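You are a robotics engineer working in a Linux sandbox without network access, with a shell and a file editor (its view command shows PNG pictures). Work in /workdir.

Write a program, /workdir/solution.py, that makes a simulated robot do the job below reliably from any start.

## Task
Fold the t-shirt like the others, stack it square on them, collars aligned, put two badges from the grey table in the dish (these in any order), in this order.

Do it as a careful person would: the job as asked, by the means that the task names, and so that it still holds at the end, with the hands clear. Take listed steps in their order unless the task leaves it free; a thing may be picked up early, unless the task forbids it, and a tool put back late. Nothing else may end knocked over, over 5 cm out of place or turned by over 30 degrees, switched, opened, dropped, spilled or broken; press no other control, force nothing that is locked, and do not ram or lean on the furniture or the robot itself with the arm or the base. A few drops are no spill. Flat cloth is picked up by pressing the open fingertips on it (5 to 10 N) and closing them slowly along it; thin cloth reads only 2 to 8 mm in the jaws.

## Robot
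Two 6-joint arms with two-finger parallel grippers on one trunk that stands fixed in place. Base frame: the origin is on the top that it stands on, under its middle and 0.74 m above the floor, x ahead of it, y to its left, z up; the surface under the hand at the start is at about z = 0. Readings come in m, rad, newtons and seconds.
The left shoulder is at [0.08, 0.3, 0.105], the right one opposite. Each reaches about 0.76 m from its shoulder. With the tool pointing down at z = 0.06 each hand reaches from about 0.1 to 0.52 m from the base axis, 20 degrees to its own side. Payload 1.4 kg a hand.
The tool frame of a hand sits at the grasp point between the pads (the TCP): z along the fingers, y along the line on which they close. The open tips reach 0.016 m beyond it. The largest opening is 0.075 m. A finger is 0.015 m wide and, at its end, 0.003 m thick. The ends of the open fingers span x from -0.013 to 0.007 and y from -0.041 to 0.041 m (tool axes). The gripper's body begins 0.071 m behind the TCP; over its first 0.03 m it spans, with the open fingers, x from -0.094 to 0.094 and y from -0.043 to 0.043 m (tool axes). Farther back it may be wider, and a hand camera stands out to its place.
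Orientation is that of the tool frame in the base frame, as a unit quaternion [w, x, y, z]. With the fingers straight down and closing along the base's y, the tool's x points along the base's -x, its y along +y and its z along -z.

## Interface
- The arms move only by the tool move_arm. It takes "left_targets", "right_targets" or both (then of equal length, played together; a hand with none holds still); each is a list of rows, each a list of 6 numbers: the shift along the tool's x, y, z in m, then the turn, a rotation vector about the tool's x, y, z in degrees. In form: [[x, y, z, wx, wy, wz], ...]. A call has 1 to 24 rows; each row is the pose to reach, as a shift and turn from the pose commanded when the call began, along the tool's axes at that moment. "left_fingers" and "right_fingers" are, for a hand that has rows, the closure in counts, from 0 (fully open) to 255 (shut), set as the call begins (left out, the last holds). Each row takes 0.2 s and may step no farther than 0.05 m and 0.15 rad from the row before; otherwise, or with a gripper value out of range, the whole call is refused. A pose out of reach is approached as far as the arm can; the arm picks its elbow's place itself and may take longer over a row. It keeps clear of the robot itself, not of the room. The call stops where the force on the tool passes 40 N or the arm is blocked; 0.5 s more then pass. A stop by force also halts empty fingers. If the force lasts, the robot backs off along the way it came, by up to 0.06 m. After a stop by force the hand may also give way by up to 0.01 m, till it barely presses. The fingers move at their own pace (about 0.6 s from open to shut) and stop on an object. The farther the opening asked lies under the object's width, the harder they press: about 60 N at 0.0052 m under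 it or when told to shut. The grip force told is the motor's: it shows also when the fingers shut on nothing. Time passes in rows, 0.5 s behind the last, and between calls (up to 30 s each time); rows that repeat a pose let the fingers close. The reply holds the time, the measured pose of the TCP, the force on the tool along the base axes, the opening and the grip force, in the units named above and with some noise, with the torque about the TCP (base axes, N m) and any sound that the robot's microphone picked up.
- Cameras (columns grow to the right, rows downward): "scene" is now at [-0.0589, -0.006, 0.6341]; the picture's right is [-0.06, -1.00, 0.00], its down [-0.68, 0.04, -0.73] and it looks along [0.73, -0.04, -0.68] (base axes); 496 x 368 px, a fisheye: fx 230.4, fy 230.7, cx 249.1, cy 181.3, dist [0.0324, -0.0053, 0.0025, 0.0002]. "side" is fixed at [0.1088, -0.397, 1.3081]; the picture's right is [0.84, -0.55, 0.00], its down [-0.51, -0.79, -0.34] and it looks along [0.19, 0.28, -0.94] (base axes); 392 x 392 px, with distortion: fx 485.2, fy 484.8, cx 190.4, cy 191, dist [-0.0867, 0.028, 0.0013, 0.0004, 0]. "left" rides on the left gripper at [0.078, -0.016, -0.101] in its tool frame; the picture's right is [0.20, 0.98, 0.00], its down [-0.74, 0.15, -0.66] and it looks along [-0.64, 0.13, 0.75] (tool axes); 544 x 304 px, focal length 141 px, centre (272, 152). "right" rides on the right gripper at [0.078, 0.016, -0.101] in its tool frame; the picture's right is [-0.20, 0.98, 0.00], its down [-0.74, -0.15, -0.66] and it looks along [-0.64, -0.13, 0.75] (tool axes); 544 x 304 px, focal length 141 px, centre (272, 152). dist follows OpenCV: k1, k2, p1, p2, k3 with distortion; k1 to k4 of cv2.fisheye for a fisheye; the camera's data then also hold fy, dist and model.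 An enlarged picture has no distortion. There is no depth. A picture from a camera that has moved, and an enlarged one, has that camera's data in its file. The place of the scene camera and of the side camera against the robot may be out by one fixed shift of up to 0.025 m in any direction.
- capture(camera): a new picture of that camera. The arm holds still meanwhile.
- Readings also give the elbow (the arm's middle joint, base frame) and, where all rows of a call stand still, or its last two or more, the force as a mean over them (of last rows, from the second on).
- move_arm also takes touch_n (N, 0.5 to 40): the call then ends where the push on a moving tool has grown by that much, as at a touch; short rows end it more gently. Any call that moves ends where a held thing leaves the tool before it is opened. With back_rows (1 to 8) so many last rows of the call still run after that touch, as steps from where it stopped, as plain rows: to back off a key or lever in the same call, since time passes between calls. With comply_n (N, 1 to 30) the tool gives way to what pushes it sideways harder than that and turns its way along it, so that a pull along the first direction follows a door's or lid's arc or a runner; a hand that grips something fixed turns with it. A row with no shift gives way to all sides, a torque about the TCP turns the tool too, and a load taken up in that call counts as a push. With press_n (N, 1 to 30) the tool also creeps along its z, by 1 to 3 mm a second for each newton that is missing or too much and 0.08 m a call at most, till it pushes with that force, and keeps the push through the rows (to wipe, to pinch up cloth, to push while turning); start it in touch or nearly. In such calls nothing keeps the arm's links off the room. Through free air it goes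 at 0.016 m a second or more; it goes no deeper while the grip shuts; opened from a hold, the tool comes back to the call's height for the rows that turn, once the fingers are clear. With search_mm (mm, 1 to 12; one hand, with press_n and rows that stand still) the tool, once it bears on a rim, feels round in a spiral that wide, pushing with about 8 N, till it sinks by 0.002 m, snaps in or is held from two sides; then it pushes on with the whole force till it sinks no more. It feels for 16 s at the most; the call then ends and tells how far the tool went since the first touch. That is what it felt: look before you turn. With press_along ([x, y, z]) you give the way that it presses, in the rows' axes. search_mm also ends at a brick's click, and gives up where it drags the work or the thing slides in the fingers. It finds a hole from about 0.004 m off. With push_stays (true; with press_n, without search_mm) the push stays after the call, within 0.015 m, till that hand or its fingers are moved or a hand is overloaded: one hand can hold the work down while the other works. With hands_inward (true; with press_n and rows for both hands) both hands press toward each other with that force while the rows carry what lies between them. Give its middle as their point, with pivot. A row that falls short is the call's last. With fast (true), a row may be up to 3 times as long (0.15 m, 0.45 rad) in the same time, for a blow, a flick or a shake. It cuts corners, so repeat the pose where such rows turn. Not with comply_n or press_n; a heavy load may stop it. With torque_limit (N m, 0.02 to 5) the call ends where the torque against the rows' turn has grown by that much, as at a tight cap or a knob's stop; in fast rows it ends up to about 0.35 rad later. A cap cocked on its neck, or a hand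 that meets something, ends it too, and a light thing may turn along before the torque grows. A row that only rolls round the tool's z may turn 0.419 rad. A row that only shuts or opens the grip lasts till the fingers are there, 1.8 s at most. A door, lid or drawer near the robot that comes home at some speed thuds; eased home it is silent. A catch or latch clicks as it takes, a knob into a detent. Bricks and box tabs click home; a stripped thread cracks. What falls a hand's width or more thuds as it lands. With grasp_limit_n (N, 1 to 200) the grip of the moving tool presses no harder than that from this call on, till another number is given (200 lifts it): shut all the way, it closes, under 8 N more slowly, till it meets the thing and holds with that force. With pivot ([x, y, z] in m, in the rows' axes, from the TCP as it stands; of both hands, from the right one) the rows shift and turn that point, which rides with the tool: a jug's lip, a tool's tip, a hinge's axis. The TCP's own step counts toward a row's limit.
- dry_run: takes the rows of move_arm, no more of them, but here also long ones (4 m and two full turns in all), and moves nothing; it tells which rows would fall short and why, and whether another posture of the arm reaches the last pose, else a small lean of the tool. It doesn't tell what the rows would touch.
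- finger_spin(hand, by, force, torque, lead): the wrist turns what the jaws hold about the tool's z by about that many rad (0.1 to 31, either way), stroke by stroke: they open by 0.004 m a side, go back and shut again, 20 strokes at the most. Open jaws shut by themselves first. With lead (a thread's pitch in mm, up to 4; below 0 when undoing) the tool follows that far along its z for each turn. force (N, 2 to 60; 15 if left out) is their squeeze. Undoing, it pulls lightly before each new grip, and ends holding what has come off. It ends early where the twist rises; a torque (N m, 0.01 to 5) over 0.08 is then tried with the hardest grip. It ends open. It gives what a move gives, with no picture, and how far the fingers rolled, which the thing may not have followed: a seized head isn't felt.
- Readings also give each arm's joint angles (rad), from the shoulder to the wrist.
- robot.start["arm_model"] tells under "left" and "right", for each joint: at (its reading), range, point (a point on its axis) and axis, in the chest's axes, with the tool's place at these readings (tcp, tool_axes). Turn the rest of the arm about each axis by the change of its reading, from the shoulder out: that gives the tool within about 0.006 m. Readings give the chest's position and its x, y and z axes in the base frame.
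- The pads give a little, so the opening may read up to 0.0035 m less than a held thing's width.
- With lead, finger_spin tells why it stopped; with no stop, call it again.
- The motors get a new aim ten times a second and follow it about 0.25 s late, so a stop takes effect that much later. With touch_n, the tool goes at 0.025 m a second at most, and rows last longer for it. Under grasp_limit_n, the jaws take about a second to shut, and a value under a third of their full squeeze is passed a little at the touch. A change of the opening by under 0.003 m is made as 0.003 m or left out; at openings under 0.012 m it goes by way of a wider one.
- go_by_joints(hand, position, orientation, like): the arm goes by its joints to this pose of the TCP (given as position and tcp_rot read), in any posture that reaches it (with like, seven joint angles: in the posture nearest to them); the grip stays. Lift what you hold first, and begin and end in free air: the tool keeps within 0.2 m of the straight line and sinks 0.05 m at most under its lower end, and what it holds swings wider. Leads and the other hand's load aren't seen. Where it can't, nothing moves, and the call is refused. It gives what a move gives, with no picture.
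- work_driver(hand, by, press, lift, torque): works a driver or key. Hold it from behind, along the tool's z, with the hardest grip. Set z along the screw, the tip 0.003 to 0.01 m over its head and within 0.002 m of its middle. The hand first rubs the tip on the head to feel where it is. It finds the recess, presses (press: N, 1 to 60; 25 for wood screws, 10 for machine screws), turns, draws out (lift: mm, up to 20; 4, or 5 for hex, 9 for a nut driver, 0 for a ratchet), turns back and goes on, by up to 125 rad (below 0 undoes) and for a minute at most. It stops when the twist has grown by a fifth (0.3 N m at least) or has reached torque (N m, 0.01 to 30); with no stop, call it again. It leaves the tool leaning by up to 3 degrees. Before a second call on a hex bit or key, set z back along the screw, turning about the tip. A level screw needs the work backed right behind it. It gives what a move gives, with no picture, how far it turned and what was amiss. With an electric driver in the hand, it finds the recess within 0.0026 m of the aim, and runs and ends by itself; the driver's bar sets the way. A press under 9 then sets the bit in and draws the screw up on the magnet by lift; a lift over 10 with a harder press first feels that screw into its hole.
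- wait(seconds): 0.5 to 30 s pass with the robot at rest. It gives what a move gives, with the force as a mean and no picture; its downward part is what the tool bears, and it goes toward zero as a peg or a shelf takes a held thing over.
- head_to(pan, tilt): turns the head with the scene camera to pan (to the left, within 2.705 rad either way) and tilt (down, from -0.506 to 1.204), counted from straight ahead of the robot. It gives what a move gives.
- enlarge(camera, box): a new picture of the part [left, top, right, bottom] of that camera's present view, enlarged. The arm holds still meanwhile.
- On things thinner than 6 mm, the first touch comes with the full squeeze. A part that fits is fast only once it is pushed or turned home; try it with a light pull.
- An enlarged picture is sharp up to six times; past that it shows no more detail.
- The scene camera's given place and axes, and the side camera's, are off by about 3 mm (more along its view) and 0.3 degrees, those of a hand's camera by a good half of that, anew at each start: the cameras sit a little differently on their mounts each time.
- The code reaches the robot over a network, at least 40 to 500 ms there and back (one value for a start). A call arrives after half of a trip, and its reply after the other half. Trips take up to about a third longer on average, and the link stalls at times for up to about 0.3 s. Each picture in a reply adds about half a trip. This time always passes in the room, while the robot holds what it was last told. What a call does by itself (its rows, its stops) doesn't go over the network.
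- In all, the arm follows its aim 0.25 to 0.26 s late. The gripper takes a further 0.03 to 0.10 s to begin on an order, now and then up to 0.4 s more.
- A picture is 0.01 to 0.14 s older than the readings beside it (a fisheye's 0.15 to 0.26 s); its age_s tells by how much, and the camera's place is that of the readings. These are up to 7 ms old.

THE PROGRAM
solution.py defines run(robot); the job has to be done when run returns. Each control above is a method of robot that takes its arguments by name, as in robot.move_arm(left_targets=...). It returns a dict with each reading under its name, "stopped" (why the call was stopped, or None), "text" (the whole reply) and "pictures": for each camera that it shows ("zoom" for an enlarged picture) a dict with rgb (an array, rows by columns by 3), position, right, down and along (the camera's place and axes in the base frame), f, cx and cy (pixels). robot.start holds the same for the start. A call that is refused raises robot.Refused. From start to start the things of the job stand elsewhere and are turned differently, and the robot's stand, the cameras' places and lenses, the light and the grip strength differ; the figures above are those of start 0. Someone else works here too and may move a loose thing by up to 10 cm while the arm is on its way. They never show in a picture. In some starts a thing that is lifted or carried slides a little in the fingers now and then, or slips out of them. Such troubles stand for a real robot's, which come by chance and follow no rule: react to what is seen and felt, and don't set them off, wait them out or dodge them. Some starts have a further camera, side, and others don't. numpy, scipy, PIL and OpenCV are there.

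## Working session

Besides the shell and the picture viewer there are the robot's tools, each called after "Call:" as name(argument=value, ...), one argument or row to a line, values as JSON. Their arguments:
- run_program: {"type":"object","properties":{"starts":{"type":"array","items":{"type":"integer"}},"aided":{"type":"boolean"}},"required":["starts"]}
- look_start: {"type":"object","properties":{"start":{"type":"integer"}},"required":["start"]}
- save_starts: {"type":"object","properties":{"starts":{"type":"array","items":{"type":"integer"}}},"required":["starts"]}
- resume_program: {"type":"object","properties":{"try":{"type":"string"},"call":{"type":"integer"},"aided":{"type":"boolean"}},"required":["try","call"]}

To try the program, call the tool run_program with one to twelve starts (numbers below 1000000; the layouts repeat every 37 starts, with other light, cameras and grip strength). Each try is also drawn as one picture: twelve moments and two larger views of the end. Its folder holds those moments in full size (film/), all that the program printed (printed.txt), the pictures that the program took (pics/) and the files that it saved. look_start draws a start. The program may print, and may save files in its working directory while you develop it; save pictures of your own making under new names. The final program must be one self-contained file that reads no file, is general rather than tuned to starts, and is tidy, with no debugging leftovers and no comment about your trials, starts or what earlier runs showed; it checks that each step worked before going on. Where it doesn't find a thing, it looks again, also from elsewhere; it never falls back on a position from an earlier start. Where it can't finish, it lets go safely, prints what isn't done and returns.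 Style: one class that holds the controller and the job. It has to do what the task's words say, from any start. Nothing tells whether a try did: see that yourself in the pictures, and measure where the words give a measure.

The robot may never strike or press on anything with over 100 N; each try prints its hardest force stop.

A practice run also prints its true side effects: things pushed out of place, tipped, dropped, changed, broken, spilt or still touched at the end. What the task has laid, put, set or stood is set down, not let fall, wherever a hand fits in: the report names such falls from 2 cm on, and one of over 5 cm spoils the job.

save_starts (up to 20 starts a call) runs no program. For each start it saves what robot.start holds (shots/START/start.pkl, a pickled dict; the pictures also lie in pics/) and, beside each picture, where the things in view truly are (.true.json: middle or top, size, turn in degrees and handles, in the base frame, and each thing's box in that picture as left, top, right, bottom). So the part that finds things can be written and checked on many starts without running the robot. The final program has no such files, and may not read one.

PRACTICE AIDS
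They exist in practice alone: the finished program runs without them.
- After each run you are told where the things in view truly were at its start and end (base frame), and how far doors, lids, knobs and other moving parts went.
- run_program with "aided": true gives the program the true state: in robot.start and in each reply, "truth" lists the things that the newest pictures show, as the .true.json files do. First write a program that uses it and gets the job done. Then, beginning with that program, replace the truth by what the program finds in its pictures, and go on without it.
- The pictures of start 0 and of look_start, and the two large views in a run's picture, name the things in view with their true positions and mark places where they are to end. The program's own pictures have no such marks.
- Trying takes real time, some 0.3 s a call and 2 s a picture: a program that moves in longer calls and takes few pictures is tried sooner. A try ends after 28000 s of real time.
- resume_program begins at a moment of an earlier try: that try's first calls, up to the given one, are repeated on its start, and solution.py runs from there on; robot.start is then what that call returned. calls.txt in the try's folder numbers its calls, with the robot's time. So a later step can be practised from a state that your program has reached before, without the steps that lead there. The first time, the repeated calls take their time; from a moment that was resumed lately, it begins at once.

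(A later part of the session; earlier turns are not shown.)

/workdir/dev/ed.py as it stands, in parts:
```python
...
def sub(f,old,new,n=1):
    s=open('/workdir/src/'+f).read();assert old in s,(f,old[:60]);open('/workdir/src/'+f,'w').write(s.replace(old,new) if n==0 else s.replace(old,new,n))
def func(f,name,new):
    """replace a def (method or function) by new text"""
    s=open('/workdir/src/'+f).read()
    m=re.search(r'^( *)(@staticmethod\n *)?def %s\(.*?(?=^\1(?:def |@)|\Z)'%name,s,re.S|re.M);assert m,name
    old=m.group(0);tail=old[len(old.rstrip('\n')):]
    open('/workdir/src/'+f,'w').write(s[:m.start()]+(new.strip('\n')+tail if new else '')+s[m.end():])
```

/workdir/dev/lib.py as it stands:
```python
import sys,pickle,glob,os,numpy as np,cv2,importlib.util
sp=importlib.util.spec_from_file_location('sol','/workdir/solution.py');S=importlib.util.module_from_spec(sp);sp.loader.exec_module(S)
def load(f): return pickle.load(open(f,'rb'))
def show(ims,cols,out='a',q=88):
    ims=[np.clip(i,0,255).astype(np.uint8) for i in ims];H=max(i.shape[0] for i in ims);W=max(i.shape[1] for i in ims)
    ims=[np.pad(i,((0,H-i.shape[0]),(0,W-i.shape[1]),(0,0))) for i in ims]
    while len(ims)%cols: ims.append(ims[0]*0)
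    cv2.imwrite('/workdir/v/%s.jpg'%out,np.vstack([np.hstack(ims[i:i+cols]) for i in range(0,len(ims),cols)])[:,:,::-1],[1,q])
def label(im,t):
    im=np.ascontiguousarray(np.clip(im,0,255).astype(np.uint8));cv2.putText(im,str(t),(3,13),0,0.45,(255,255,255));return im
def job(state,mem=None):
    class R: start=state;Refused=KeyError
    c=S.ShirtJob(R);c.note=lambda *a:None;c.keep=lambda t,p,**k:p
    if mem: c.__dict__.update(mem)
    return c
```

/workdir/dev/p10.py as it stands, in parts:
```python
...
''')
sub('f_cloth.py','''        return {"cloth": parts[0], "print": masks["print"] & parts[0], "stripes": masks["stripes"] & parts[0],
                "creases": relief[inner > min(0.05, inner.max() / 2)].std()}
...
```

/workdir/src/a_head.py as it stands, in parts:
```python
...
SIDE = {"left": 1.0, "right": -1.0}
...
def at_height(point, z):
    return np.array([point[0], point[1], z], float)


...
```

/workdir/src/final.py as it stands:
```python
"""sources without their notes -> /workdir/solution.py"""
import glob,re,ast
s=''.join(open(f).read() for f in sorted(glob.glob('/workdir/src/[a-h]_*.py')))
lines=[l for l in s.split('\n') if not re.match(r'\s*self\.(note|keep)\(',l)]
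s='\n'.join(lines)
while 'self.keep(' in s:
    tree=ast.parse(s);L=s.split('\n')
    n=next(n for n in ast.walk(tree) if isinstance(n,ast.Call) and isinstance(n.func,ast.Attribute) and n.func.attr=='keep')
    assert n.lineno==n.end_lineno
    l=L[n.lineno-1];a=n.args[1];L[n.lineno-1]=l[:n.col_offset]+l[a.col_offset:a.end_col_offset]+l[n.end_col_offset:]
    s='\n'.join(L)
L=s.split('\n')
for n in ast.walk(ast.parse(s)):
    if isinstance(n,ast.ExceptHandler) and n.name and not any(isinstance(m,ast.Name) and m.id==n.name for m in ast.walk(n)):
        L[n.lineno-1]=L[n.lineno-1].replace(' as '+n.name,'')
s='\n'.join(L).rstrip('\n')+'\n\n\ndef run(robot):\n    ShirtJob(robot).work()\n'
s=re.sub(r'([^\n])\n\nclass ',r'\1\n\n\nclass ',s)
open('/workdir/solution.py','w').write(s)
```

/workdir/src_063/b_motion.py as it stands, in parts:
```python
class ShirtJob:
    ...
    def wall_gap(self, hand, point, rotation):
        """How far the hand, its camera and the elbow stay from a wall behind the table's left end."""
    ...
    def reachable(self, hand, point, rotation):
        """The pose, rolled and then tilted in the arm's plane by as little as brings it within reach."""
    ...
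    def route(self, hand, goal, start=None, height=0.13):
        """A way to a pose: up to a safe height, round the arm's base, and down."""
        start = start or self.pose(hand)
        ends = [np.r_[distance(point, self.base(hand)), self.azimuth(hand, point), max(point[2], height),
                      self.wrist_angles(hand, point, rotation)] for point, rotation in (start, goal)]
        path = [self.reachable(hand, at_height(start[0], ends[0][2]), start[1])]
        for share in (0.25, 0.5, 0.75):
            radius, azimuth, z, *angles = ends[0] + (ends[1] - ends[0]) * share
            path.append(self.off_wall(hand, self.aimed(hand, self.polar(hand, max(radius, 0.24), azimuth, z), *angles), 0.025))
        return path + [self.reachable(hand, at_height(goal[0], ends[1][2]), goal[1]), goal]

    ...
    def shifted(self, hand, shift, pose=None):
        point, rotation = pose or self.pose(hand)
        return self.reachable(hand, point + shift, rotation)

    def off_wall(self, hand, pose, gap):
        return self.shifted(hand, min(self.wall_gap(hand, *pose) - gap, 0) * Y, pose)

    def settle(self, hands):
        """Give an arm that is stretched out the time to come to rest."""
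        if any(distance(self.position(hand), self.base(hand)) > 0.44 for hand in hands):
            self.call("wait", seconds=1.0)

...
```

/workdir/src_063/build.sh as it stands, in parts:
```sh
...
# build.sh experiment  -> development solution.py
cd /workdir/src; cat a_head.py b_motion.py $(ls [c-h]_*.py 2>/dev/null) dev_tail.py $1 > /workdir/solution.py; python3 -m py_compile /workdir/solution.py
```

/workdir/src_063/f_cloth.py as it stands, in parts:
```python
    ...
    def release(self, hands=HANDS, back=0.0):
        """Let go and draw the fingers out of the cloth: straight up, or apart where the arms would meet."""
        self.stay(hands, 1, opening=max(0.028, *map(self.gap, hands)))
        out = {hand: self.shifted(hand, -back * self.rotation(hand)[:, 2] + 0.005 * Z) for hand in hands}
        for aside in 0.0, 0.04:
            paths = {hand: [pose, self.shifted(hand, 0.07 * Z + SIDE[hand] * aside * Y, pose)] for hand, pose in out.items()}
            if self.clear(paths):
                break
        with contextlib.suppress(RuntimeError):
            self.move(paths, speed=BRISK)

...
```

```bash
cd /workdir && cat src/h_fold.py; cat src/e_pile.py
```

```text
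    # ---------------------------------------------------------------- folding

    def swing(self, hand, pose, spot, goal, twist, lean):
        """The grip at a spot of the shirt's side, and the arc that turns it over to a goal."""
        side = SIDE[hand]
        spot, goal = on_table(pose, np.array([spot, goal]) * [1, side])
        hold = np.r_[spot, pose[2] - side * twist + np.pi / 2]
        point, rotation = self.table_grip(hand, hold, 0.0, hold[2] - np.pi / 2 - self.azimuth(hand, hold))
        shift, rise = at_height(goal - spot, 0.006), 0.012 + 0.3 * distance(spot, goal)
        return [self.reachable(hand, point + shift * (1 - np.cos(angle)) / 2 + rise * np.sin(angle) * Z,
                               about(heading(pose[2]), side * lean * angle / np.pi) @ rotation)
                for angle in np.linspace(0, np.pi, 7)]

    def turn_over(self, hand, pose, local, station):
        """Pinch the shirt's side at a station along it, or a little farther out, and turn it over the fold line.

        The hem's corner is turned over a line that runs to the armpit, so as not to drag the sleeve along. The
        sleeve's line slants inward at the shoulder, whose fold opens a little when the folded shirt is lifted.
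        """
        hem = np.percentile(local[:, 0], 1)
        armpit = local[np.argmax(local[:, 1] - (np.abs(local[:, 0] - 0.215) > 0.01))]
        for farther, twist, lean in itertools.product((0.0, 0.02, 0.04), (0.0, 0.45), (0.4, 0.1)):
            along = station + farther
            spot = np.array([along, np.max(local[np.abs(local[:, 0] - along) < 0.006, 1], initial=0.1) - 0.011])
            across = min(2 * fold_line(along) + 0.008 - spot[1], spot[1] - 0.05)
            if station < 0.09 and spot[1] > 0.115:
                normal = heading(bearing(armpit - [hem, 0.066]) + np.pi / 2)[:2]
                along, across = spot - 2 * max((spot - armpit) @ normal, 0.028) * normal
            elif station > 0.24:
                along -= 0.045 * (spot[1] - across)
            with contextlib.suppress(RuntimeError):
                arc = self.swing(hand, pose, spot, [along, across], twist, lean)
                if self.feasible({hand: self.route(hand, arc[0], height=0.12) + arc[1:]}):
                    self.note('turn', hand, spot, along, across, farther, twist, lean)
                    break
                self.note('no turn', farther, twist, lean, self.state['text'][-170:])
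        else:
            raise RuntimeError("the hand cannot reach the shirt's side")
        self.pinch({hand: arc[0]}, opening=0.036)
        self.move({hand: arc[1:]}, speed=0.15)
        self.release([hand], back=0.025)

    def fold_sides(self, pose):
        """Turn the hem's corners and the sleeves of the flat shirt over, and then whatever still stands out."""
        sleeve, hem, waist = (0.26, 0.45), (-0.05, 0.09), (0.09, 0.26)
        cloth = None
        for ((low, high), leeway), hand in itertools.product(
                ((hem, 0.012), (sleeve, 0.012), (sleeve, 0.035), (hem, 0.035), (waist, 0.033)), HANDS[::-1]):
            if cloth is None:
                cloth = in_frame(pose, GRID[self.look_at_shirt()["cloth"]])
                self.note('profile', [np.percentile(cloth[np.abs(cloth[:, 0] - u) < 0.01, 1], [1, 99]).round(3).tolist() for u in (0.05, 0.12, 0.2, 0.28, 0.36) if np.any(np.abs(cloth[:, 0] - u) < 0.01)], self.shirt(), self.calls)
            local = cloth * [1, SIDE[hand]]
            beyond = local[(local[:, 1] > fold_line(local[:, 0]) + leeway) & (local[:, 0] > low) & (local[:, 0] < high)]
            if len(beyond) > 40:
                station = (beyond[np.argmax(beyond @ [0.4, 1]), 0] - 0.004 if low > 0.2 else
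                           beyond[:, 0].mean() if low > 0 else beyond[:, 0].min() + 0.035)
                self.turn_over(hand, pose, local, station)
                cloth = None

    def look_at_strip(self):
        """Pose (middle, yaw), length and width of the shirt with its sides folded."""
        middle, yaw, length, width = self.measure_folded(self.look_at_shirt(0.008)["cloth"])
        self.note('strip', middle, yaw, length, width, self.calls)
        if length < 0.3 or width > 0.235:
            raise RuntimeError("the shirt does not lie as a strip")
        return np.r_[middle[:2], yaw], length, width

    def pull_strip(self):
        """Draw the strip toward the robot by its hem, if its shoulders hang over the table's edge."""
        strip, length, _ = self.look_at_strip()
        hem = on_table(strip, [0.012 - length / 2, 0])
        way = min(hem[0] + 0.425 - self.table_far, hem[0] - 0.095)
        if way > 0.02:
            self.pinch({"right": self.table_grip("right", np.r_[hem, strip[2]], 0.5)})
            self.move({"right": [self.shifted("right", 0.008 * Z - way * heading(strip[2]))]}, speed=0.1)
            self.release(["right"])

    def fold_in_half(self):
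        """Lift the shoulders of the folded strip and lay them over its hem."""
        strip, length, width = self.look_at_strip()
        middle, yaw, along = at_height(strip, 0), strip[2], heading(strip[2])
        edge = middle + min(length / 2 - 0.018, (self.table_far - 0.018 - middle[0]) / along[0]) * along
        span = min(width, 0.19) - 0.035
        self.pinch(self.corner_grips(edge + (TIPS + 0.002) * Z, yaw, span, (0.7, 0.7)))
        span += 0.008
        self.carry_cloth([self.corner_grips(edge + z * Z, yaw, span, (0.6, 0.6), forward)
                          for z, forward in ((0.12, 0.3), (0.25, 0.7))])
        lying = in_frame(strip, GRID[self.see_shirt(0.008)["cloth"]])
        hem = np.percentile(lying[:, 0], 0.5)
        aside = np.mean(np.percentile(lying[lying[:, 0] < hem + 0.07, 1], [2, 98]))
        self.note('hem', hem, aside)
        end = at_height(on_table(strip, [hem + length - 0.436, aside]), 0)
        descent = (0.17, 0.2, 0.5, 0.9), (0.07, 0.125, 0.45, 1.0), (0.0, 0.06, 0.4, 1.0)
        self.carry_cloth([self.corner_grips(end + ahead * along + z * Z, yaw, span, (lean, lean), forward)
                          for ahead, z, lean, forward in descent])
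        self.release(back=0.03)

    def look_at_package(self):
        """Pose, length and width of the folded shirt and the pose of its print, if it is folded like the others."""
        view = self.look_at_shirt(0.012)
        middle, yaw, length, width = self.measure_folded(view["cloth"])
        pose, mark = np.r_[middle[:2], yaw], print_pose(view, view["cloth"])
        local = in_frame(pose, GRID[view["cloth"]])
        stations = np.arange(0.045 - length / 2, length / 2 - 0.01, 0.01)
        sides = np.array([np.abs(np.percentile(local[np.abs(local[:, 0] - along) < 0.006, 1], [0, 100])) for along in stations])
        bulge = np.max(sides.max(0) - np.median(sides, axis=0))
        fill, aside = area(view["cloth"]) / length / width, in_frame(pose, mark)[1]
        self.note('package', pose, length, width, 'fill', fill, 'bulge', bulge, 'letters', relative(pose, mark), area(view["stripes"]), area(view["letters"]), self.shirt(), self.calls)
        if not (0.203 < length < 0.25 and 0.165 < width < 0.207 and fill > 0.91 and abs(aside) < 0.02 and bulge < 0.018):
            raise RuntimeError("the shirt is not folded neatly")
        return pose, length, width, mark

    def stack(self):
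        """Lift the folded shirt by the corners of its fold and draw it onto the pile; its middle, told from its print."""
        pose, length, width, mark = self.look_at_package()
        yaw, inset, span, leans = pose[2], 0.018, width - 0.036, (0.2, 0.7)
        edge = at_height(pose, 0) + (length / 2 - inset) * heading(yaw)
        self.pinch(self.corner_grips(edge + (TIPS + 0.002) * Z, yaw, span, leans), opening=0.05)
        span += 0.008
        self.carry_cloth([self.corner_grips(edge - back * heading(yaw) + z * Z, yaw, span, leans, forward)
                          for back, z, forward in ((0.01, 0.1, 0.1), (0.06, 0.19, 0.3), (0.12, 0.3, 0.5))])
        self.keep('hang', self.close_up([[0.3, y, z] for y in (-0.2, 0.35) for z in (0, 0.4)]))

        def over_pile(ahead, z, forward):
            spot = at_height(self.pile, PILE[2] + z) + ahead * heading(self.pile[2])
            choices = [self.corner_grips(spot, self.pile[2], span, np.multiply(leans, [share, 1]), forward)
                       for share in (1.0, 0.5, 0.0)]
            return max(choices, key=lambda grips: min(self.wall_gap("left", *grips["left"]), 0.005))

        near, far = -PILE[0] / 2 - PILE_MARGIN, length / 2 - inset - 0.009
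        self.carry_cloth([over_pile(near - 0.015, 0.24, 0.5), over_pile(near - 0.015, 0.19, 0.4)])
        self.keep('hang', self.close_up([[0.3, y, z] for y in (0.0, 0.45) for z in (0, 0.35)]))
        self.stacked = True
        self.carry_cloth([over_pile(near + 0.06, 0.155, 0.3), over_pile(near + 0.14, 0.095, 0.1)], speed=0.12)
        self.carry_cloth([over_pile(far, TIPS + 0.008, 0.0)], speed=0.07)
        self.note('laid', self.info('left'), self.info('right'))
        self.release(back=0.02)
        return relative(mark, pose)

    def check_stack(self, middle):
        """See that the shirt, whose middle lies so against its print, is square on the pile, with nothing hanging down."""
        size, pictures = (*PILE[:2], PILE[2] + PACKAGE_HEIGHT), self.pile_pictures()
        self.keep('stack', pictures[0])
        below, above = (united([colours(picture, level(z)) for picture in pictures]) for z in (0, size[2]))
        bounds = box_shadow(pictures[0]["position"], self.pile, size, PILE_MARGIN + 0.016)
        stray = solid(below["cloth"], 0.004) & ~bounds & (GRID[..., 0] < self.table_far + 0.08)
        mark = print_pose(above, filled(rectangle(self.pile, 0, 0.3, 0.3)))
        self.pile_by_print = relative(mark, self.pile)
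        offset = relative(self.pile, compose(mark, middle))
        self.note('stacked', area(stray) * 1e4, offset, self.pile, self.slabs(), self.shirt(), [t['centre'] for t in self.true('yellow t-shirt')])
        if area(stray) > 0.0003 or np.any(np.abs(offset) > [0.025, 0.025, 0.35]):
            raise RuntimeError("the shirt does not lie square on the pile")

    def unstack(self):
        """Take the shirt off the pile again."""
        self.park()
        try:
            self.see_shirt(0.004)
        except RuntimeError:
            self.cloth_middle = self.pile[:2]
            self.pinch({"left": self.aimed("left", at_height(self.pile, PILE[2] + TIPS + 0.008))})
            self.move({"left": [self.aimed("left", at_height(self.pile, 0.42), 0.7)]})
            self.let_go()
        else:
            self.draw_out(GRID[self.see_shirt(0.004)["cloth"]])
        self.stacked, self.pile_by_print = False, None

    # ---------------------------------------------------------------- the job

    def make_room(self):
        """Slide the pile aside if the spread shirt would reach it."""
        pile = self.look_at_pile()
        spread = morph(shirt_shape(np.array([self.hem_line() - 0.02, self.middle, 0.0])), cv2.MORPH_DILATE, 0.025)
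        if area(spread & filled(rectangle(pile, pile[2], *np.add(PILE[:2], 2 * PILE_MARGIN)))) > 0.001:
            goal = np.array([0.28, min(self.middle + 0.335, self.table_left - 0.19), 0.0])
            self.shift_pile(goal, [0.035, 0.022, 0.25], np.zeros_like(spread))

    def fetch_pile(self):
        """Slide the pile to where both hands reach over it, and more exactly where the wall leaves little room."""
        package = self.look_at_shirt(0.012)["cloth"]
        goal, slack = np.array([0.39, np.clip(GRID[package][:, 1].max() + 0.14, 0.24, 0.3), -0.08]), [0.028, 0.045, 0.3]
        if goal[1] > self.table_left - 0.255:
            goal[1:], slack = (min(goal[1], self.table_left - 0.235), 0.0), [0.028, 0.035, 0.25]
        self.shift_pile(goal, slack, morph(package, cv2.MORPH_DILATE, 0.015))

    def return_pile(self):
        if self.pile_home is not None:
            self.shift_pile(self.pile_home, [0.025, 0.025, 0.25], np.zeros(GRID.shape[:2], bool))

    def rest(self):
        self.park(RAISED, RAISED)

    def attempt(self, step, *arguments, tries=3):
        """Carry out a step; after a failure let go and begin it again."""
        for remaining in reversed(range(tries)):
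            try:
                return step(*arguments)
            except MISHAPS as error:
                print(f"{step.__name__}: {error}")
                self.note('FAIL', step.__name__, error)
                self.let_go()
                if not remaining:
                    raise

    def fold_and_stack(self):
        if self.stacked:
            self.attempt(self.unstack)
        self.attempt(self.make_room)
        self.attempt(self.clear_table)
        pose = self.unfold()
        self.note('unfolded', self.calls)
        self.attempt(self.fold_sides, pose)
        self.attempt(self.pull_strip)
        self.attempt(self.fold_in_half, tries=2)
        self.look_at_package()
        self.attempt(self.fetch_pile)
        self.note('stacking', self.calls)
        self.check_stack(self.attempt(self.stack, tries=2))

    def work(self):
        """Do the job, and tell what is left undone."""
        try:
            self.attempt(self.survey)
        except MISHAPS:
            print("Nothing is done: the table and the pile were not found.")
            return
        for step, undone in ((self.fold_and_stack, "the shirt is not folded and stacked"),
                             (self.return_pile, "the pile is not back in its place"),
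                             (self.return_dish, "the dish is not back in its place"),
                             (self.put_badges, "the two badges are not in the dish"),
                             (self.rest, "the hands are not back at rest")):
            try:
                self.attempt(step)
            except MISHAPS:
                print(f"Not done: {undone}.")

    # ---------------------------------------------------------------- the pile

    @staticmethod
    def strokes():
        """The arcs along which the fingertips steer the pile, in the pile's own frame.

        Each gives the pile's poses on the way, the fingers' (x, y, direction of push) from a step earlier on, and
        whether the fingers are shut. Spread, they steer surely; shut, they push straight where the wrist cannot
        turn them square to the pile.
        """
        courses, contacts, shut = [], [], []
        for side, bend in itertools.product(range(4), (None, 0, 1, -1, 2, -2, 3.2, -3.2, 4.5, -4.5, 6, -6)):
            shut.append(int(bend is None))
            normal, depth, bend = side * np.pi / 2, PILE[side % 2] / 2 + PILE_MARGIN, (bend or 0) * (0.72, 0.9)[side % 2]
            turns = bend * STROKE_STEP * np.arange(17)
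            way = np.r_[0, np.cumsum(STROKE_STEP * np.exp(1j * (normal + (turns[1:] + turns[:-1]) / 2)))]
            course = np.c_[way.real, way.imag, turns]
            touch = compose(np.array([0, 0, normal]), np.array([-depth, -0.007 * bend, 0]))
            contacts.append(np.r_[[compose(touch, -0.024 * X)], compose(course, touch)])
            courses.append(course[1:])
        return np.array(courses), np.array(contacts), np.array(shut)

    def pushing(self, places, shut):
        """The left hand's poses for pushing at places (x, y, direction), the fingers' straight edges ahead.

        Also tells how awkward each is: infinitely where it cannot be done.
        """
        leans, tilts = np.reshape(np.meshgrid([0.2, 0.06, 0.0, -0.1, -0.2], [0.0, 0.15, 0.3, 0.45]), (2, -1))
        x, y, normal = np.moveaxis(places[..., None, :], -1, 0)
        azimuth = np.arctan2(y - self.base("left")[1], x - self.base("left")[0])
        roll = wrap(normal + np.pi - azimuth)
        twist = np.asarray(shut)[..., None] * (np.clip(roll, -1.8, 1.8) - roll)
        rotations = (about(Z, azimuth) @ about(Y, -tilts) @ about(Z, roll) @ about(Y, leans) @ about(Z, twist) @ DOWN)
        points = np.stack(np.broadcast_arrays(x, y, self.push_height + 0.04 * np.abs(rotations[..., 2, 1]) * (twist == 0)), -1)
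        margin = np.minimum(*(self.joints("left", points + lift * Z, rotations)[1] for lift in (0, 0.05)))
        gap = self.wall_gap("left", points, rotations)
        able = (margin > 0.08) & self.off_base("left", points, rotations) & (gap > 0.005)
        slant = 0.06 + 0.15 * np.abs(twist) - rotations[..., 0, 2] * np.cos(normal) - rotations[..., 1, 2] * np.sin(normal)
        strain = np.where(able & (slant < 0.51), 6 * slant ** 2 + 3 * tilts ** 2 + 50 * np.maximum(0.028 - gap, 0), np.inf)
        best = (*np.indices(strain.shape[:-1]), np.argmin(strain, axis=-1))
        return points[best], rotations[best], strain[best]

    def stroke_costs(self, piles, blocked, strain):
        """For poses of the pile: where each stroke takes it, and at what cost. The hand's strain is told by a function."""
        courses, contacts, shut = self.strokes()
        after, places = (compose(piles[:, None, None], ways) for ways in (courses, contacts))
        lengths = STROKE_STEP * np.arange(after.shape[2])
        stuck = blocked[lattice_index(after)] & (lengths > 0) | (shut[:, None] * lengths > 0.09)
        costs = 1 + lengths + 0.4 * courses[..., 2] ** 2 + 0.3 * shut[:, None]
        costs = costs + np.maximum.accumulate(strain(places, shut[:, None]), axis=-1)[..., 2:]
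        return after, np.where(np.logical_or.accumulate(stuck, axis=-1), np.inf, costs)

    def plan_pushes(self, goal, slack, keep_off):
        """Over the lattice of the pile's poses: which are blocked, and how many strokes each is from the goal.

        As a stroke ends a little off its aim, each pose is given the mean of its neighbours.
        """
        def meets(mask, points):
            spots = [cells(compose(LATTICE, np.r_[point, 0])).T[::-1] for point in points]
            return np.any([ndimage.map_coordinates(mask, spot, order=0, mode="nearest") for spot in spots], axis=0)

        taken = keep_off | (GRID[..., 1] > self.table_left) | (GRID[..., 0] < 0.0)
        taken |= (GRID[..., 0] < 0.11) & (GRID[..., 1] < 0.41)
        rim = np.array(list(itertools.product((-1, 0, 1), repeat=2))) * (np.array(PILE[:2]) / 2 + PILE_MARGIN)
        blocked = meets(taken, rim) | (LATTICE[:, 0] > self.table_far - 0.085) | (LATTICE[:, 1] < 0.05)
        strain = np.concatenate([self.pushing(places[:, None], [0, 1])[2] for places in np.array_split(LATTICE, 80)])
        strain[meets(keep_off, [[0, 0.04], [0, -0.04]])] = np.inf
        free, steps = np.nonzero(~blocked)[0], [0, 1, 2, 4, 6, 8, 11, 15]
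        parts = [self.stroke_costs(LATTICE[part], blocked, lambda places, shut: strain[lattice_index(places), shut])
                 for part in np.array_split(free, 40)]
        ends = np.concatenate([lattice_index(after[:, :, steps]) for after, _ in parts])
        costs = np.concatenate([np.float32(cost[:, :, steps]) for _, cost in parts])
        miss = self.miss(LATTICE, goal, slack)
        values = resting = np.where(miss < 1, 0.6 * miss ** 2, 20).astype(np.float32)
        for _ in range(14):
            means = ndimage.gaussian_filter(values.reshape(LATTICE_SHAPE), 0.55, mode=("nearest", "nearest", "wrap"))
            values = resting.copy()
            values[free] = np.minimum(resting[free], (costs + means.ravel()[ends]).min((1, 2)))
        return blocked, means

    @staticmethod
    def miss(pile, goal, slack):
        """How far the pile is from a pose, counted in slacks (x, y, yaw)."""
        error = pile - goal
        error[..., 2] = wrap(error[..., 2])
        return np.linalg.norm(error / slack, axis=-1)

    def choose_stroke(self, blocked, values, failed):
        """The best stroke that the arm can make: its number, the pile's poses, the fingers' places and the hand's poses.

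        It begins well behind the pile if there is room, as the lower shirts may stand out.
        """
        _, contacts, shut = self.strokes()
        (after,), (costs,) = self.stroke_costs(self.pile[None], blocked, lambda *touch: self.pushing(*touch)[2])
        costs += ndimage.map_coordinates(values, np.moveaxis(lattice_cells(after), -1, 0), order=1, mode="grid-wrap")
        costs[failed] += 2
        for stroke, behind in itertools.product(np.argsort(costs.min(1))[:12], (0.025, 0.012, 0.0)):
            step = np.argmin(costs[stroke])
            places = compose(self.pile, contacts[stroke, :step + 3])
            places[0] = compose(places[0], -behind * X)
            points, rotations, strain = self.pushing(places, shut[stroke])
            path = [(points[k], rotations[k]) for k in np.r_[0, np.unique(np.linspace(1, step + 2, 7).astype(int))]]
            if (costs[stroke, step] < 20 and (not behind or strain[0] < strain[1] + 0.8)
                    and self.feasible({"left": self.route("left", self.shifted("left", 0.08 * Z, path[0])) + path})):
                self.note('push', stroke, step, behind, relative(self.pile, after[stroke, step]), costs[stroke, step], [p[1][2, :2].round(2).tolist() for p in (path[0], path[-1])], self.wall_gap('left', *path[0]))
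                return stroke, [self.pile, self.pile, *after[stroke]], places, path, shut[stroke]
        raise RuntimeError("no way was found to slide the pile")

    def push_pile(self, piles, places, path, shut):
        """Make a stroke; whether the fingers got through it without catching on the table or on a shirt."""
        above = self.shifted("left", 0.08 * Z, path[0])
        self.travel({"left": above}, opening=0.006 if shut else FULL_OPENING)
        done = self.lower("left", path[0])
        if done:
            try:
                self.move({"left": path[1:]}, speed=0.1, skips=0)
            except RuntimeError:
                self.push_height += 0.002 if self.position("left")[2] < self.push_height + 0.004 else -0.002
                done = False
        reached = np.argmin([distance(place, self.position("left")) for place in places])
        self.pile = piles[reached]
        back = self.off_wall("left", self.shifted("left", -0.018 * heading(places[reached, 2])), 0.005)
        self.move({"left": [back, self.shifted("left", 0.08 * Z, back)]})
        return done

    def shift_pile(self, goal, slack, keep_off):
        """Bring the pile to within the slack of a pose and not into a mask, looking after each stroke."""
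        plan, failed = None, []
        for _ in range(18):
            pile = self.look_at_pile()
            if self.miss(pile, goal, slack) < 1:
                return
            if self.pile_home is None:
                self.pile_home = pile
            plan = plan or self.plan_pushes(goal, slack, keep_off)
            stroke, *way = self.choose_stroke(*plan, failed)
            failed = [] if self.push_pile(*way) else failed + [stroke]
        raise RuntimeError("the pile did not get to its place")
```

```bash
cd /workdir/dev && python3 w5.py
```

```text
0.42 0.5 0.001 X-0.011 X-0.011 STUCK | 0.002 X-0.009 X-0.009 STUCK | 0.002 X-0.009 X-0.009 STUCK | 0.002 X-0.009 X-0.009 STUCK | 0.004 X-0.009 X-0.009 STUCK | 0.003 X-0.008 X-0.008 STUCK
0.42 0.548 0.002 X-0.010 X-0.010 STUCK | 0.003 X-0.009 X-0.009 STUCK | 0.003 X-0.009 X-0.009 STUCK | 0.003 X-0.009 X-0.009 STUCK | 0.003 X-0.010 X-0.010 STUCK | 0.003 X-0.009 X-0.009 STUCK
0.42 0.6 0.009 -0.003 -0.003 | 0.004 X-0.007 X-0.007 STUCK | 0.004 X-0.007 X-0.007 STUCK | 0.004 X-0.007 X-0.007 STUCK | 0.022 0.008 0.008 | 0.025 0.012 0.010
0.436 0.5 0.007 -0.005 -0.003 | 0.002 X-0.009 X-0.009 STUCK | 0.002 X-0.009 X-0.009 STUCK | 0.002 X-0.009 X-0.009 STUCK | 0.011 -0.001 -0.000 | 0.007 -0.004 -0.003
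0.436 0.548 0.012 0.000 0.001 | 0.007 -0.004 -0.003 | 0.007 -0.004 -0.003 | 0.007 -0.004 -0.003 | 0.019 0.006 0.007 | 0.019 0.007 0.008
0.436 0.6 0.025 0.013 0.013 | 0.020 0.009 0.010 | 0.020 0.009 0.010 | 0.020 0.009 0.010 | 0.038 0.024 0.024 | 0.041 0.028 0.026
0.484 0.5 0.055 0.043 0.045 | 0.050 0.039 0.040 | 0.050 0.039 0.040 | 0.050 0.039 0.040 | 0.059 0.047 0.048 | 0.055 0.044 0.045
0.484 0.548 0.060 0.048 0.049 | 0.055 0.044 0.045 | 0.055 0.044 0.045 | 0.055 0.044 0.045 | 0.067 0.054 0.055 | 0.067 0.055 0.056
0.484 0.6 0.073 0.061 0.061 | 0.068 0.057 0.058 | 0.068 0.057 0.058 | 0.068 0.057 0.058 | 0.086 0.072 0.072 | 0.089 0.076 0.074
```

```bash
cd /workdir && cp -r src src_064 && cat > /tmp/e1.py <<'EOF'
import sys; sys.path.insert(0,'/workdir/dev')
from ed import *
func('b_motion.py','off_wall','''
    def off_wall(self, hand, pose, gap):
        """The pose, moved aside till the arm keeps this gap from the wall."""
        for _ in range(3):
            pose = self.shifted(hand, min(self.wall_gap(hand, *pose) - gap, 0) * Y, pose)
        return pose
''')
sub('b_motion.py','''        path = [self.reachable(hand, at_height(start[0], ends[0][2]), start[1])]
''','''        path = [self.off_wall(hand, (at_height(start[0], ends[0][2]), start[1]), 0.003)]
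''')
sub('f_cloth.py','''            paths = {hand: [pose, self.shifted(hand, 0.07 * Z + SIDE[hand] * aside * Y, pose)] for hand, pose in out.items()}
''','''            paths = {hand: [pose, self.off_wall(hand, self.shifted(hand, 0.07 * Z + SIDE[hand] * aside * Y, pose), 0.003)]
                     for hand, pose in out.items()}
''')
EOF
python3 /tmp/e1.py && python3 src/final.py && cd dev && python3 w5.py; cat ../src/d_things.py; grep -n "def print_pose" -A32 ../src/a_head.py
```

```text
0.42 0.5 0.001 -0.001 0.003 | 0.002 -0.001 0.003 | 0.002 -0.001 0.003 | 0.002 -0.001 0.003 | 0.004 -0.000 0.003 | 0.003 -0.000 0.003
0.42 0.548 0.002 -0.001 0.003 | 0.003 -0.000 0.003 | 0.003 -0.000 0.003 | 0.003 -0.000 0.003 | 0.003 -0.000 0.003 | 0.003 -0.000 0.003
0.42 0.6 0.009 0.003 0.003 | 0.004 0.000 0.003 | 0.004 0.000 0.003 | 0.004 0.000 0.003 | 0.022 0.008 0.008 | 0.025 0.012 0.010
0.436 0.5 0.007 0.002 0.004 | 0.002 -0.001 0.004 | 0.002 -0.001 0.004 | 0.002 -0.001 0.004 | 0.011 0.003 0.004 | 0.007 0.002 0.004
0.436 0.548 0.012 0.003 0.004 | 0.007 0.002 0.004 | 0.007 0.002 0.004 | 0.007 0.002 0.004 | 0.019 0.006 0.007 | 0.019 0.007 0.008
0.436 0.6 0.025 0.013 0.013 | 0.020 0.009 0.010 | 0.020 0.009 0.010 | 0.020 0.009 0.010 | 0.038 0.024 0.024 | 0.041 0.028 0.026
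0.484 0.5 0.055 0.043 0.045 | 0.050 0.039 0.040 | 0.050 0.039 0.040 | 0.050 0.039 0.040 | 0.059 0.047 0.048 | 0.055 0.044 0.045
0.484 0.548 0.060 0.048 0.049 | 0.055 0.044 0.045 | 0.055 0.044 0.045 | 0.055 0.044 0.045 | 0.067 0.054 0.055 | 0.067 0.055 0.056
0.484 0.6 0.073 0.061 0.061 | 0.068 0.057 0.058 | 0.068 0.057 0.058 | 0.068 0.057 0.058 | 0.086 0.072 0.072 | 0.089 0.076 0.074

    # ---------------------------------------------------------------- the dish and the badges

    def look_at_things(self):
        """Poses of the dish and of the badges on the table, and where a badge shows in the dish, or None."""
        badges, blue, inside = [], *np.zeros((2, *GRID.shape[:2]), bool)
        region = rectangle([0.29, self.table_right / 2 + 0.11], 0, 0.66, 0.26 - self.table_right)
        for right in (ASIDE, FRONT, ACROSS, BEHIND):
            self.park(FRONT, right)
            picture = self.keep('things', self.close_up(region))
            masks, camera = colours(picture, level(0)), picture["position"]
            blue |= masks["blue"]
            dish = self.find_dish(blue, camera)
            if dish is None:
                continue
            self.dish_yaw = dish[2] = self.dish_yaw + wrap(2 * (dish[2] - self.dish_yaw)) / 2
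            within = box_shadow(camera, dish, DISH, -0.004)
            if np.any(masks["red"] & within):
                inside |= self.look_at_red(dish) & within
            for speck in blobs(morph(masks["red"] & self.on_top(camera, BADGE[2]) & ~within, cv2.MORPH_CLOSE, 0.012)):
                spot = GRID[speck].mean(0)
                if area(speck) > 0.0001 and all(distance(spot, badge) > 0.035 for badge in badges):
                    parts = blobs(self.look_at_red(spot) & ~within & morph(speck, cv2.MORPH_DILATE, 0.03))
                    badges += [pose for pose in (fit_badge(GRID[part], camera) for part in parts[:1])
                               if pose is not None and pose[0] < self.table_far and pose[1] > self.table_right]
            marked = area(inside) / (BADGE[0] * BADGE[1])
            placed = int(marked > 0.3) + int(marked > 1.45)
            self.note('things', dish, [b.round(3).tolist() for b in badges], marked, self.things())
            if len(badges) + placed >= 2:
                return dish, badges, GRID[inside].mean(0) if placed else None
        raise RuntimeError("the dish and the two badges were not all found")

    def look_at_red(self, spot):
        """Map mask of the badges round a spot, from a close picture."""
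        picture = self.keep('red', self.close_up(rectangle(spot, 0, 0.2, 0.2)))
        return ndimage.binary_fill_holes(morph(colours(picture, level(0))["red"], cv2.MORPH_CLOSE, 0.006))

    def offset_by_hand(self, thing, size):
        """How far from a pose the right hand's camera shows the dish or a badge; None if it is no longer there."""
        self.settle(["right"])
        picture = self.keep('hand', self.hand_view("right"), thing=thing, size=size)
        mask, camera = colours(picture, level(0))["blue" if size == DISH else "red"], picture["position"]
        mask = morph(mask, cv2.MORPH_OPEN, 0.002)
        if area(mask & box_shadow(camera, thing, size)) < 0.1 * size[0] * size[1]:
            return None
        near = box_shadow(camera, thing, size, 0.035)
        parts = [part for part in blobs(mask) if area(part & near) > 0.7 * area(part) > 0.0001]
        if parts:
            shape = filled(GRID[np.any(parts, axis=0) if size == DISH else parts[0]])
            pose, quality = fit_box(shape, camera, size, [thing, np.r_[GRID[shape].mean(0), thing[2]]])
            self.note('by hand', relative(thing, pose), quality)
            if quality > 0.65 and abs(wrap(2 * (pose[2] - thing[2]))) < 0.7:
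                return at_height(pose - thing, 0)
        return np.zeros(3)

    def plan_carry(self, thing, goals, holds, others):
        """The right hand's poses to take a thing and to set it down at one of the goals, and its opening.

        A hold is (x, y, closing direction, opening, cost) in the thing's own frame. The fingers keep off the
        other things' (pose, size).
        """
        choices = []
        for goal, (*hold, opening, cost) in itertools.product(goals, holds):
            grips = [compose(place, np.array(hold)) for place in (thing, goal)]
            fingers = on_table(grips[0], [[opening / 2 + 0.004, 0], [-opening / 2 - 0.004, 0]])
            room = min([box_distance(pose, size, fingers).min() for pose, size in others], default=1.0)
            for turn, tilt in itertools.product((0, np.pi), np.arange(-5, 6) * 0.125):
                poses = [(at_height(grip, TIPS), about(Z, grip[2] + turn - np.pi / 2) @ about(Y, tilt) @ DOWN)
                         for grip in grips]
                (first, first_margin), (last, last_margin) = (self.joints("right", *pose) for pose in poses)
                raised = min(self.joints("right", point + 0.04 * Z, rotation)[1] for point, rotation in poses)
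                twist = wrap(goal[2] - thing[2]) - (last[0] - first[0]) - (first[5] - last[5])
                if (min(first_margin, last_margin, raised) > 0.08 and abs(twist) < 2
                        and all(self.off_base("right", *pose) for pose in poses)):
                    strain = abs(tilt) + 0.05 * (abs(first[5]) + abs(last[5]))
                    choices.append((cost + strain + 100 * max(0.018 - room, 0), *poses, opening))
        for _, take, put, opening in sorted(choices, key=lambda choice: choice[0])[:12]:
            if self.feasible({"right": self.route("right", take) + self.low_way(take, put, 0.04) + [put]}):
                return take, put, opening
        raise RuntimeError("the hand cannot reach the thing and its place")

    def low_way(self, take, put, lift):
        """Poses round the right arm's base that keep a carried thing level, a little above the table."""
        ends = [np.r_[distance(point, self.base("right")), self.azimuth("right", point), point[2] + lift]
                for point, _ in (take, put)]
        rolls = [self.joints("right", *pose)[0] @ [1, 0, 0, 0, 0, -1] for pose in (take, put)]
        turn = Rotation.from_matrix(put[1] @ take[1].T).as_rotvec()[2]
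        turn += 2 * np.pi * np.round((rolls[1] - rolls[0] - turn) / (2 * np.pi))
        return [(self.polar("right", *ends[0] + (ends[1] - ends[0]) * share), about(Z, turn * share) @ take[1])
                for share in np.linspace(0, 1, 5)]

    def carry(self, thing, size, take, put, opening, dish=None):
        """Take the dish or a badge and set it down, in the dish if that is given; whether all went well."""
        least, most = (0.0003, 0.015) if size == DISH else (0.025, 0.066)
        rise, lift, play = (0.006, 0.028, 0.025) if size == DISH else (-0.003, 0.04, 0.01)
        self.travel({"right": self.shifted("right", 0.05 * Z, take)}, opening=opening, height=0.1)
        offset = self.offset_by_hand(thing, size)
        if size == DISH and offset is not None and self.dish_home is None:
            self.dish_home = thing + offset
        done = offset is not None and self.lower("right", self.shifted("right", offset + rise * Z, take))
        if done:
            self.stay(["right"], 1, opening=0.0)
            self.note('took', self.info('right'))
            done = least < self.gap("right") < most
        if done:
            rise = self.position("right")[2] - TIPS
            way = self.low_way(take, put, rise + lift)
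            try:
                self.move({"right": way}, speed=0.15)
                offset, floor = (np.zeros(3), 0.0) if dish is None else (self.offset_by_hand(dish, DISH), 0.006)
                done = offset is not None and self.lower("right", self.shifted("right", offset + (rise + floor) * Z, put))
                if not done:
                    self.move({"right": way[::-1]}, speed=0.15)
            except RuntimeError as error:
                self.note(error)
                done = False
            if not done and self.gap("right") > least:
                self.lower("right", self.shifted("right", (TIPS + rise - self.position("right")[2]) * Z))
            self.note('put', done, self.info('right'))
        self.stay(["right"], 1, opening=min(self.gap("right") + play, FULL_OPENING))
        self.move({"right": [self.shifted("right", 0.07 * Z)]}, speed=0.15)
        return done

    def carry_dish(self, dish, goal, badges):
        holds = [(*(DISH[side % 2] / 2 - 0.005) * heading(side * np.pi / 2)[:2], side * np.pi / 2, 0.04, 0.15 * (1 - side % 2))
                 for side in range(4)]
        if self.carry(dish, DISH, *self.plan_carry(dish, [goal], holds, [(badge, BADGE) for badge in badges])):
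            self.dish_yaw = goal[2]

    def carry_badge(self, badge, goals, dish, badges, into=None):
        """Take a badge to one of the goals or, if no one hold does for both ends, to where it is easy to take anew."""
        holds = [(0, 0, np.pi / 2, FULL_OPENING, 0.0), (0, 0, 0.0, FULL_OPENING, 0.6)]
        holds += [(along, 0, np.pi / 2, 0.054, 0.2 + 10 * abs(along)) for along in (0, 0.012, -0.012)]
        others = [(dish, DISH)] + [(other, BADGE) for other in badges if other is not badge]
        try:
            plan = self.plan_carry(badge, goals, holds, others)
        except RuntimeError:
            taken = [(pose, size[0] / 2 + 0.035) for pose, size in others]
            spot = self.free_place(self.polar("right", 0.32, 0.0, 0.0), BADGE, taken)
            goals = [np.r_[spot, yaw] for yaw in np.arange(8) * np.pi / 4]
            plan, into = self.plan_carry(badge, goals, holds, others), None
        self.carry(badge, BADGE, *plan, into)

    def set_aside(self, badge, dish, badges, berth):
        """Move a badge to a free place, off the dish's berth too; False if it lies at the best one already."""
        others = [(other, 0.065) for other in badges if other is not badge]
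        spot = self.free_place(badge, BADGE, others + [(dish, 0.095), (berth, 0.095)])
        if distance(spot, badge) < 0.025:
            return False
        self.carry_badge(badge, [np.r_[spot, yaw] for yaw in (0, np.pi)], dish, badges)
        return True

    def free_place(self, thing, size, others):
        """The nearest spot beside the work area where a thing is clear of the others' (place, radius)."""
        spots = GRID[::3, ::3].reshape(-1, 2)
        x, y = spots.T
        radius = np.linalg.norm(spots - self.base("right")[:2], axis=1)
        free = (radius > 0.21) & (radius < 0.45) & (x > 0.0) & (x < self.table_far - 0.05)
        free &= y > self.table_right + 0.035 + 0.05 * size[0]
        for place, reach in others:
            free &= np.linalg.norm(spots - place[:2], axis=1) > reach + size[0] / 2
        intrusion = np.maximum(y + size[0] / 2 + 0.01 - (self.middle - WORK_WIDTH / 2), 0)
        return spots[np.argmin(np.where(free, np.linalg.norm(spots - thing[:2], axis=1) + 10 * intrusion, np.inf))]

    def in_the_way(self, thing, size):
        corners = rectangle(thing, thing[2], *size[:2])
        return corners[:, 1].max() > self.middle - WORK_WIDTH / 2 + 0.02 and corners[:, 0].max() > 0.11

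    def clear_table(self):
        """Set the dish and the badges aside where they are in the shirt's way."""
        for _ in range(9):
            dish, badges, _ = self.look_at_things()
            berth = np.r_[self.free_place(np.array([0.2, dish[1]]), DISH, []), dish[2] - wrap(4 * dish[2]) / 4]
            crowded = self.in_the_way(dish, DISH) and distance(dish, berth) > 0.03
            movers = [badge for badge in badges
                      if (box_distance(berth, DISH, badge) < 0.045 if crowded else self.in_the_way(badge, BADGE))]
            if not any(self.set_aside(badge, dish, badges, berth if crowded else dish) for badge in movers):
                if not crowded:
                    return
                self.carry_dish(dish, berth, badges)
        raise RuntimeError("the table could not be cleared")

    def return_dish(self):
        """Put the dish back where it stood."""
        for _ in range(6):
            dish, badges, _ = self.look_at_things()
            home = self.dish_home
            if home is None or distance(dish, home) < 0.02 and abs(wrap(dish[2] - home[2])) < 0.2:
                self.dish_home = None
                return
            movers = [badge for badge in badges if box_distance(home, DISH, badge) < 0.045]
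            if not any(self.set_aside(badge, dish, badges, home) for badge in movers):
                self.carry_dish(dish, home, badges)
        raise RuntimeError("the dish did not get back to its place")

    def put_badges(self):
        """Set the badges in the dish, side by side."""
        for _ in range(8):
            dish, badges, taken = self.look_at_things()
            if not badges:
                return
            spot = on_table(dish, [-0.026 if taken is not None and in_frame(dish, taken)[0] > 0 else 0.026, 0])
            goals = [np.r_[spot, dish[2] + yaw] for yaw in (np.pi / 2, -np.pi / 2)]
            self.carry_badge(badges[0], goals, dish, badges, into=dish)
        raise RuntimeError("the badges did not get into the dish")
421:def print_pose(masks, within):
422-    """Pose of the shirt's print: the middle of its letters, and the yaw from these to its stripes."""
423-    stripes, letters = (morph(morph(masks[name] & within, cv2.MORPH_CLOSE, 0.006), cv2.MORPH_OPEN, 0.004)
424-                        for name in ("stripes", "letters"))
425-    if area(stripes) < 0.0006 or area(letters) < 0.001:
426-        raise RuntimeError("the shirt's print does not show")
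427-    middle = GRID[letters].mean(0)
428-    return np.r_[middle, bearing(GRID[stripes].mean(0) - middle)]
429-
430-
431-def relative(pose, other):
432-    """Another pose, told in the frame of a pose."""
433-    return np.r_[in_frame(pose, other), wrap(other[2] - pose[2])]
434-
435-
436-def corner_near(points, spot, outward, radius=0.08):
437-    """Of the points round a spot, or else of the nearest, the one that lies farthest in a direction."""
438-    away = np.linalg.norm(points - spot[:2], axis=1)
439-    near = points[away < max(radius, away.min() + 0.02)]
440-    return near[np.argmax(near @ outward[:2])]
441-
442-
443-def hold_at(points, corner):
444-    """Where to pinch a corner of cloth: (x, y, direction in which the fingers close)."""
445-    spot = points[np.linalg.norm(points - corner, axis=1) < 0.036].mean(0)
446-    return np.r_[spot, bearing(corner - spot) + np.pi / 2]
```

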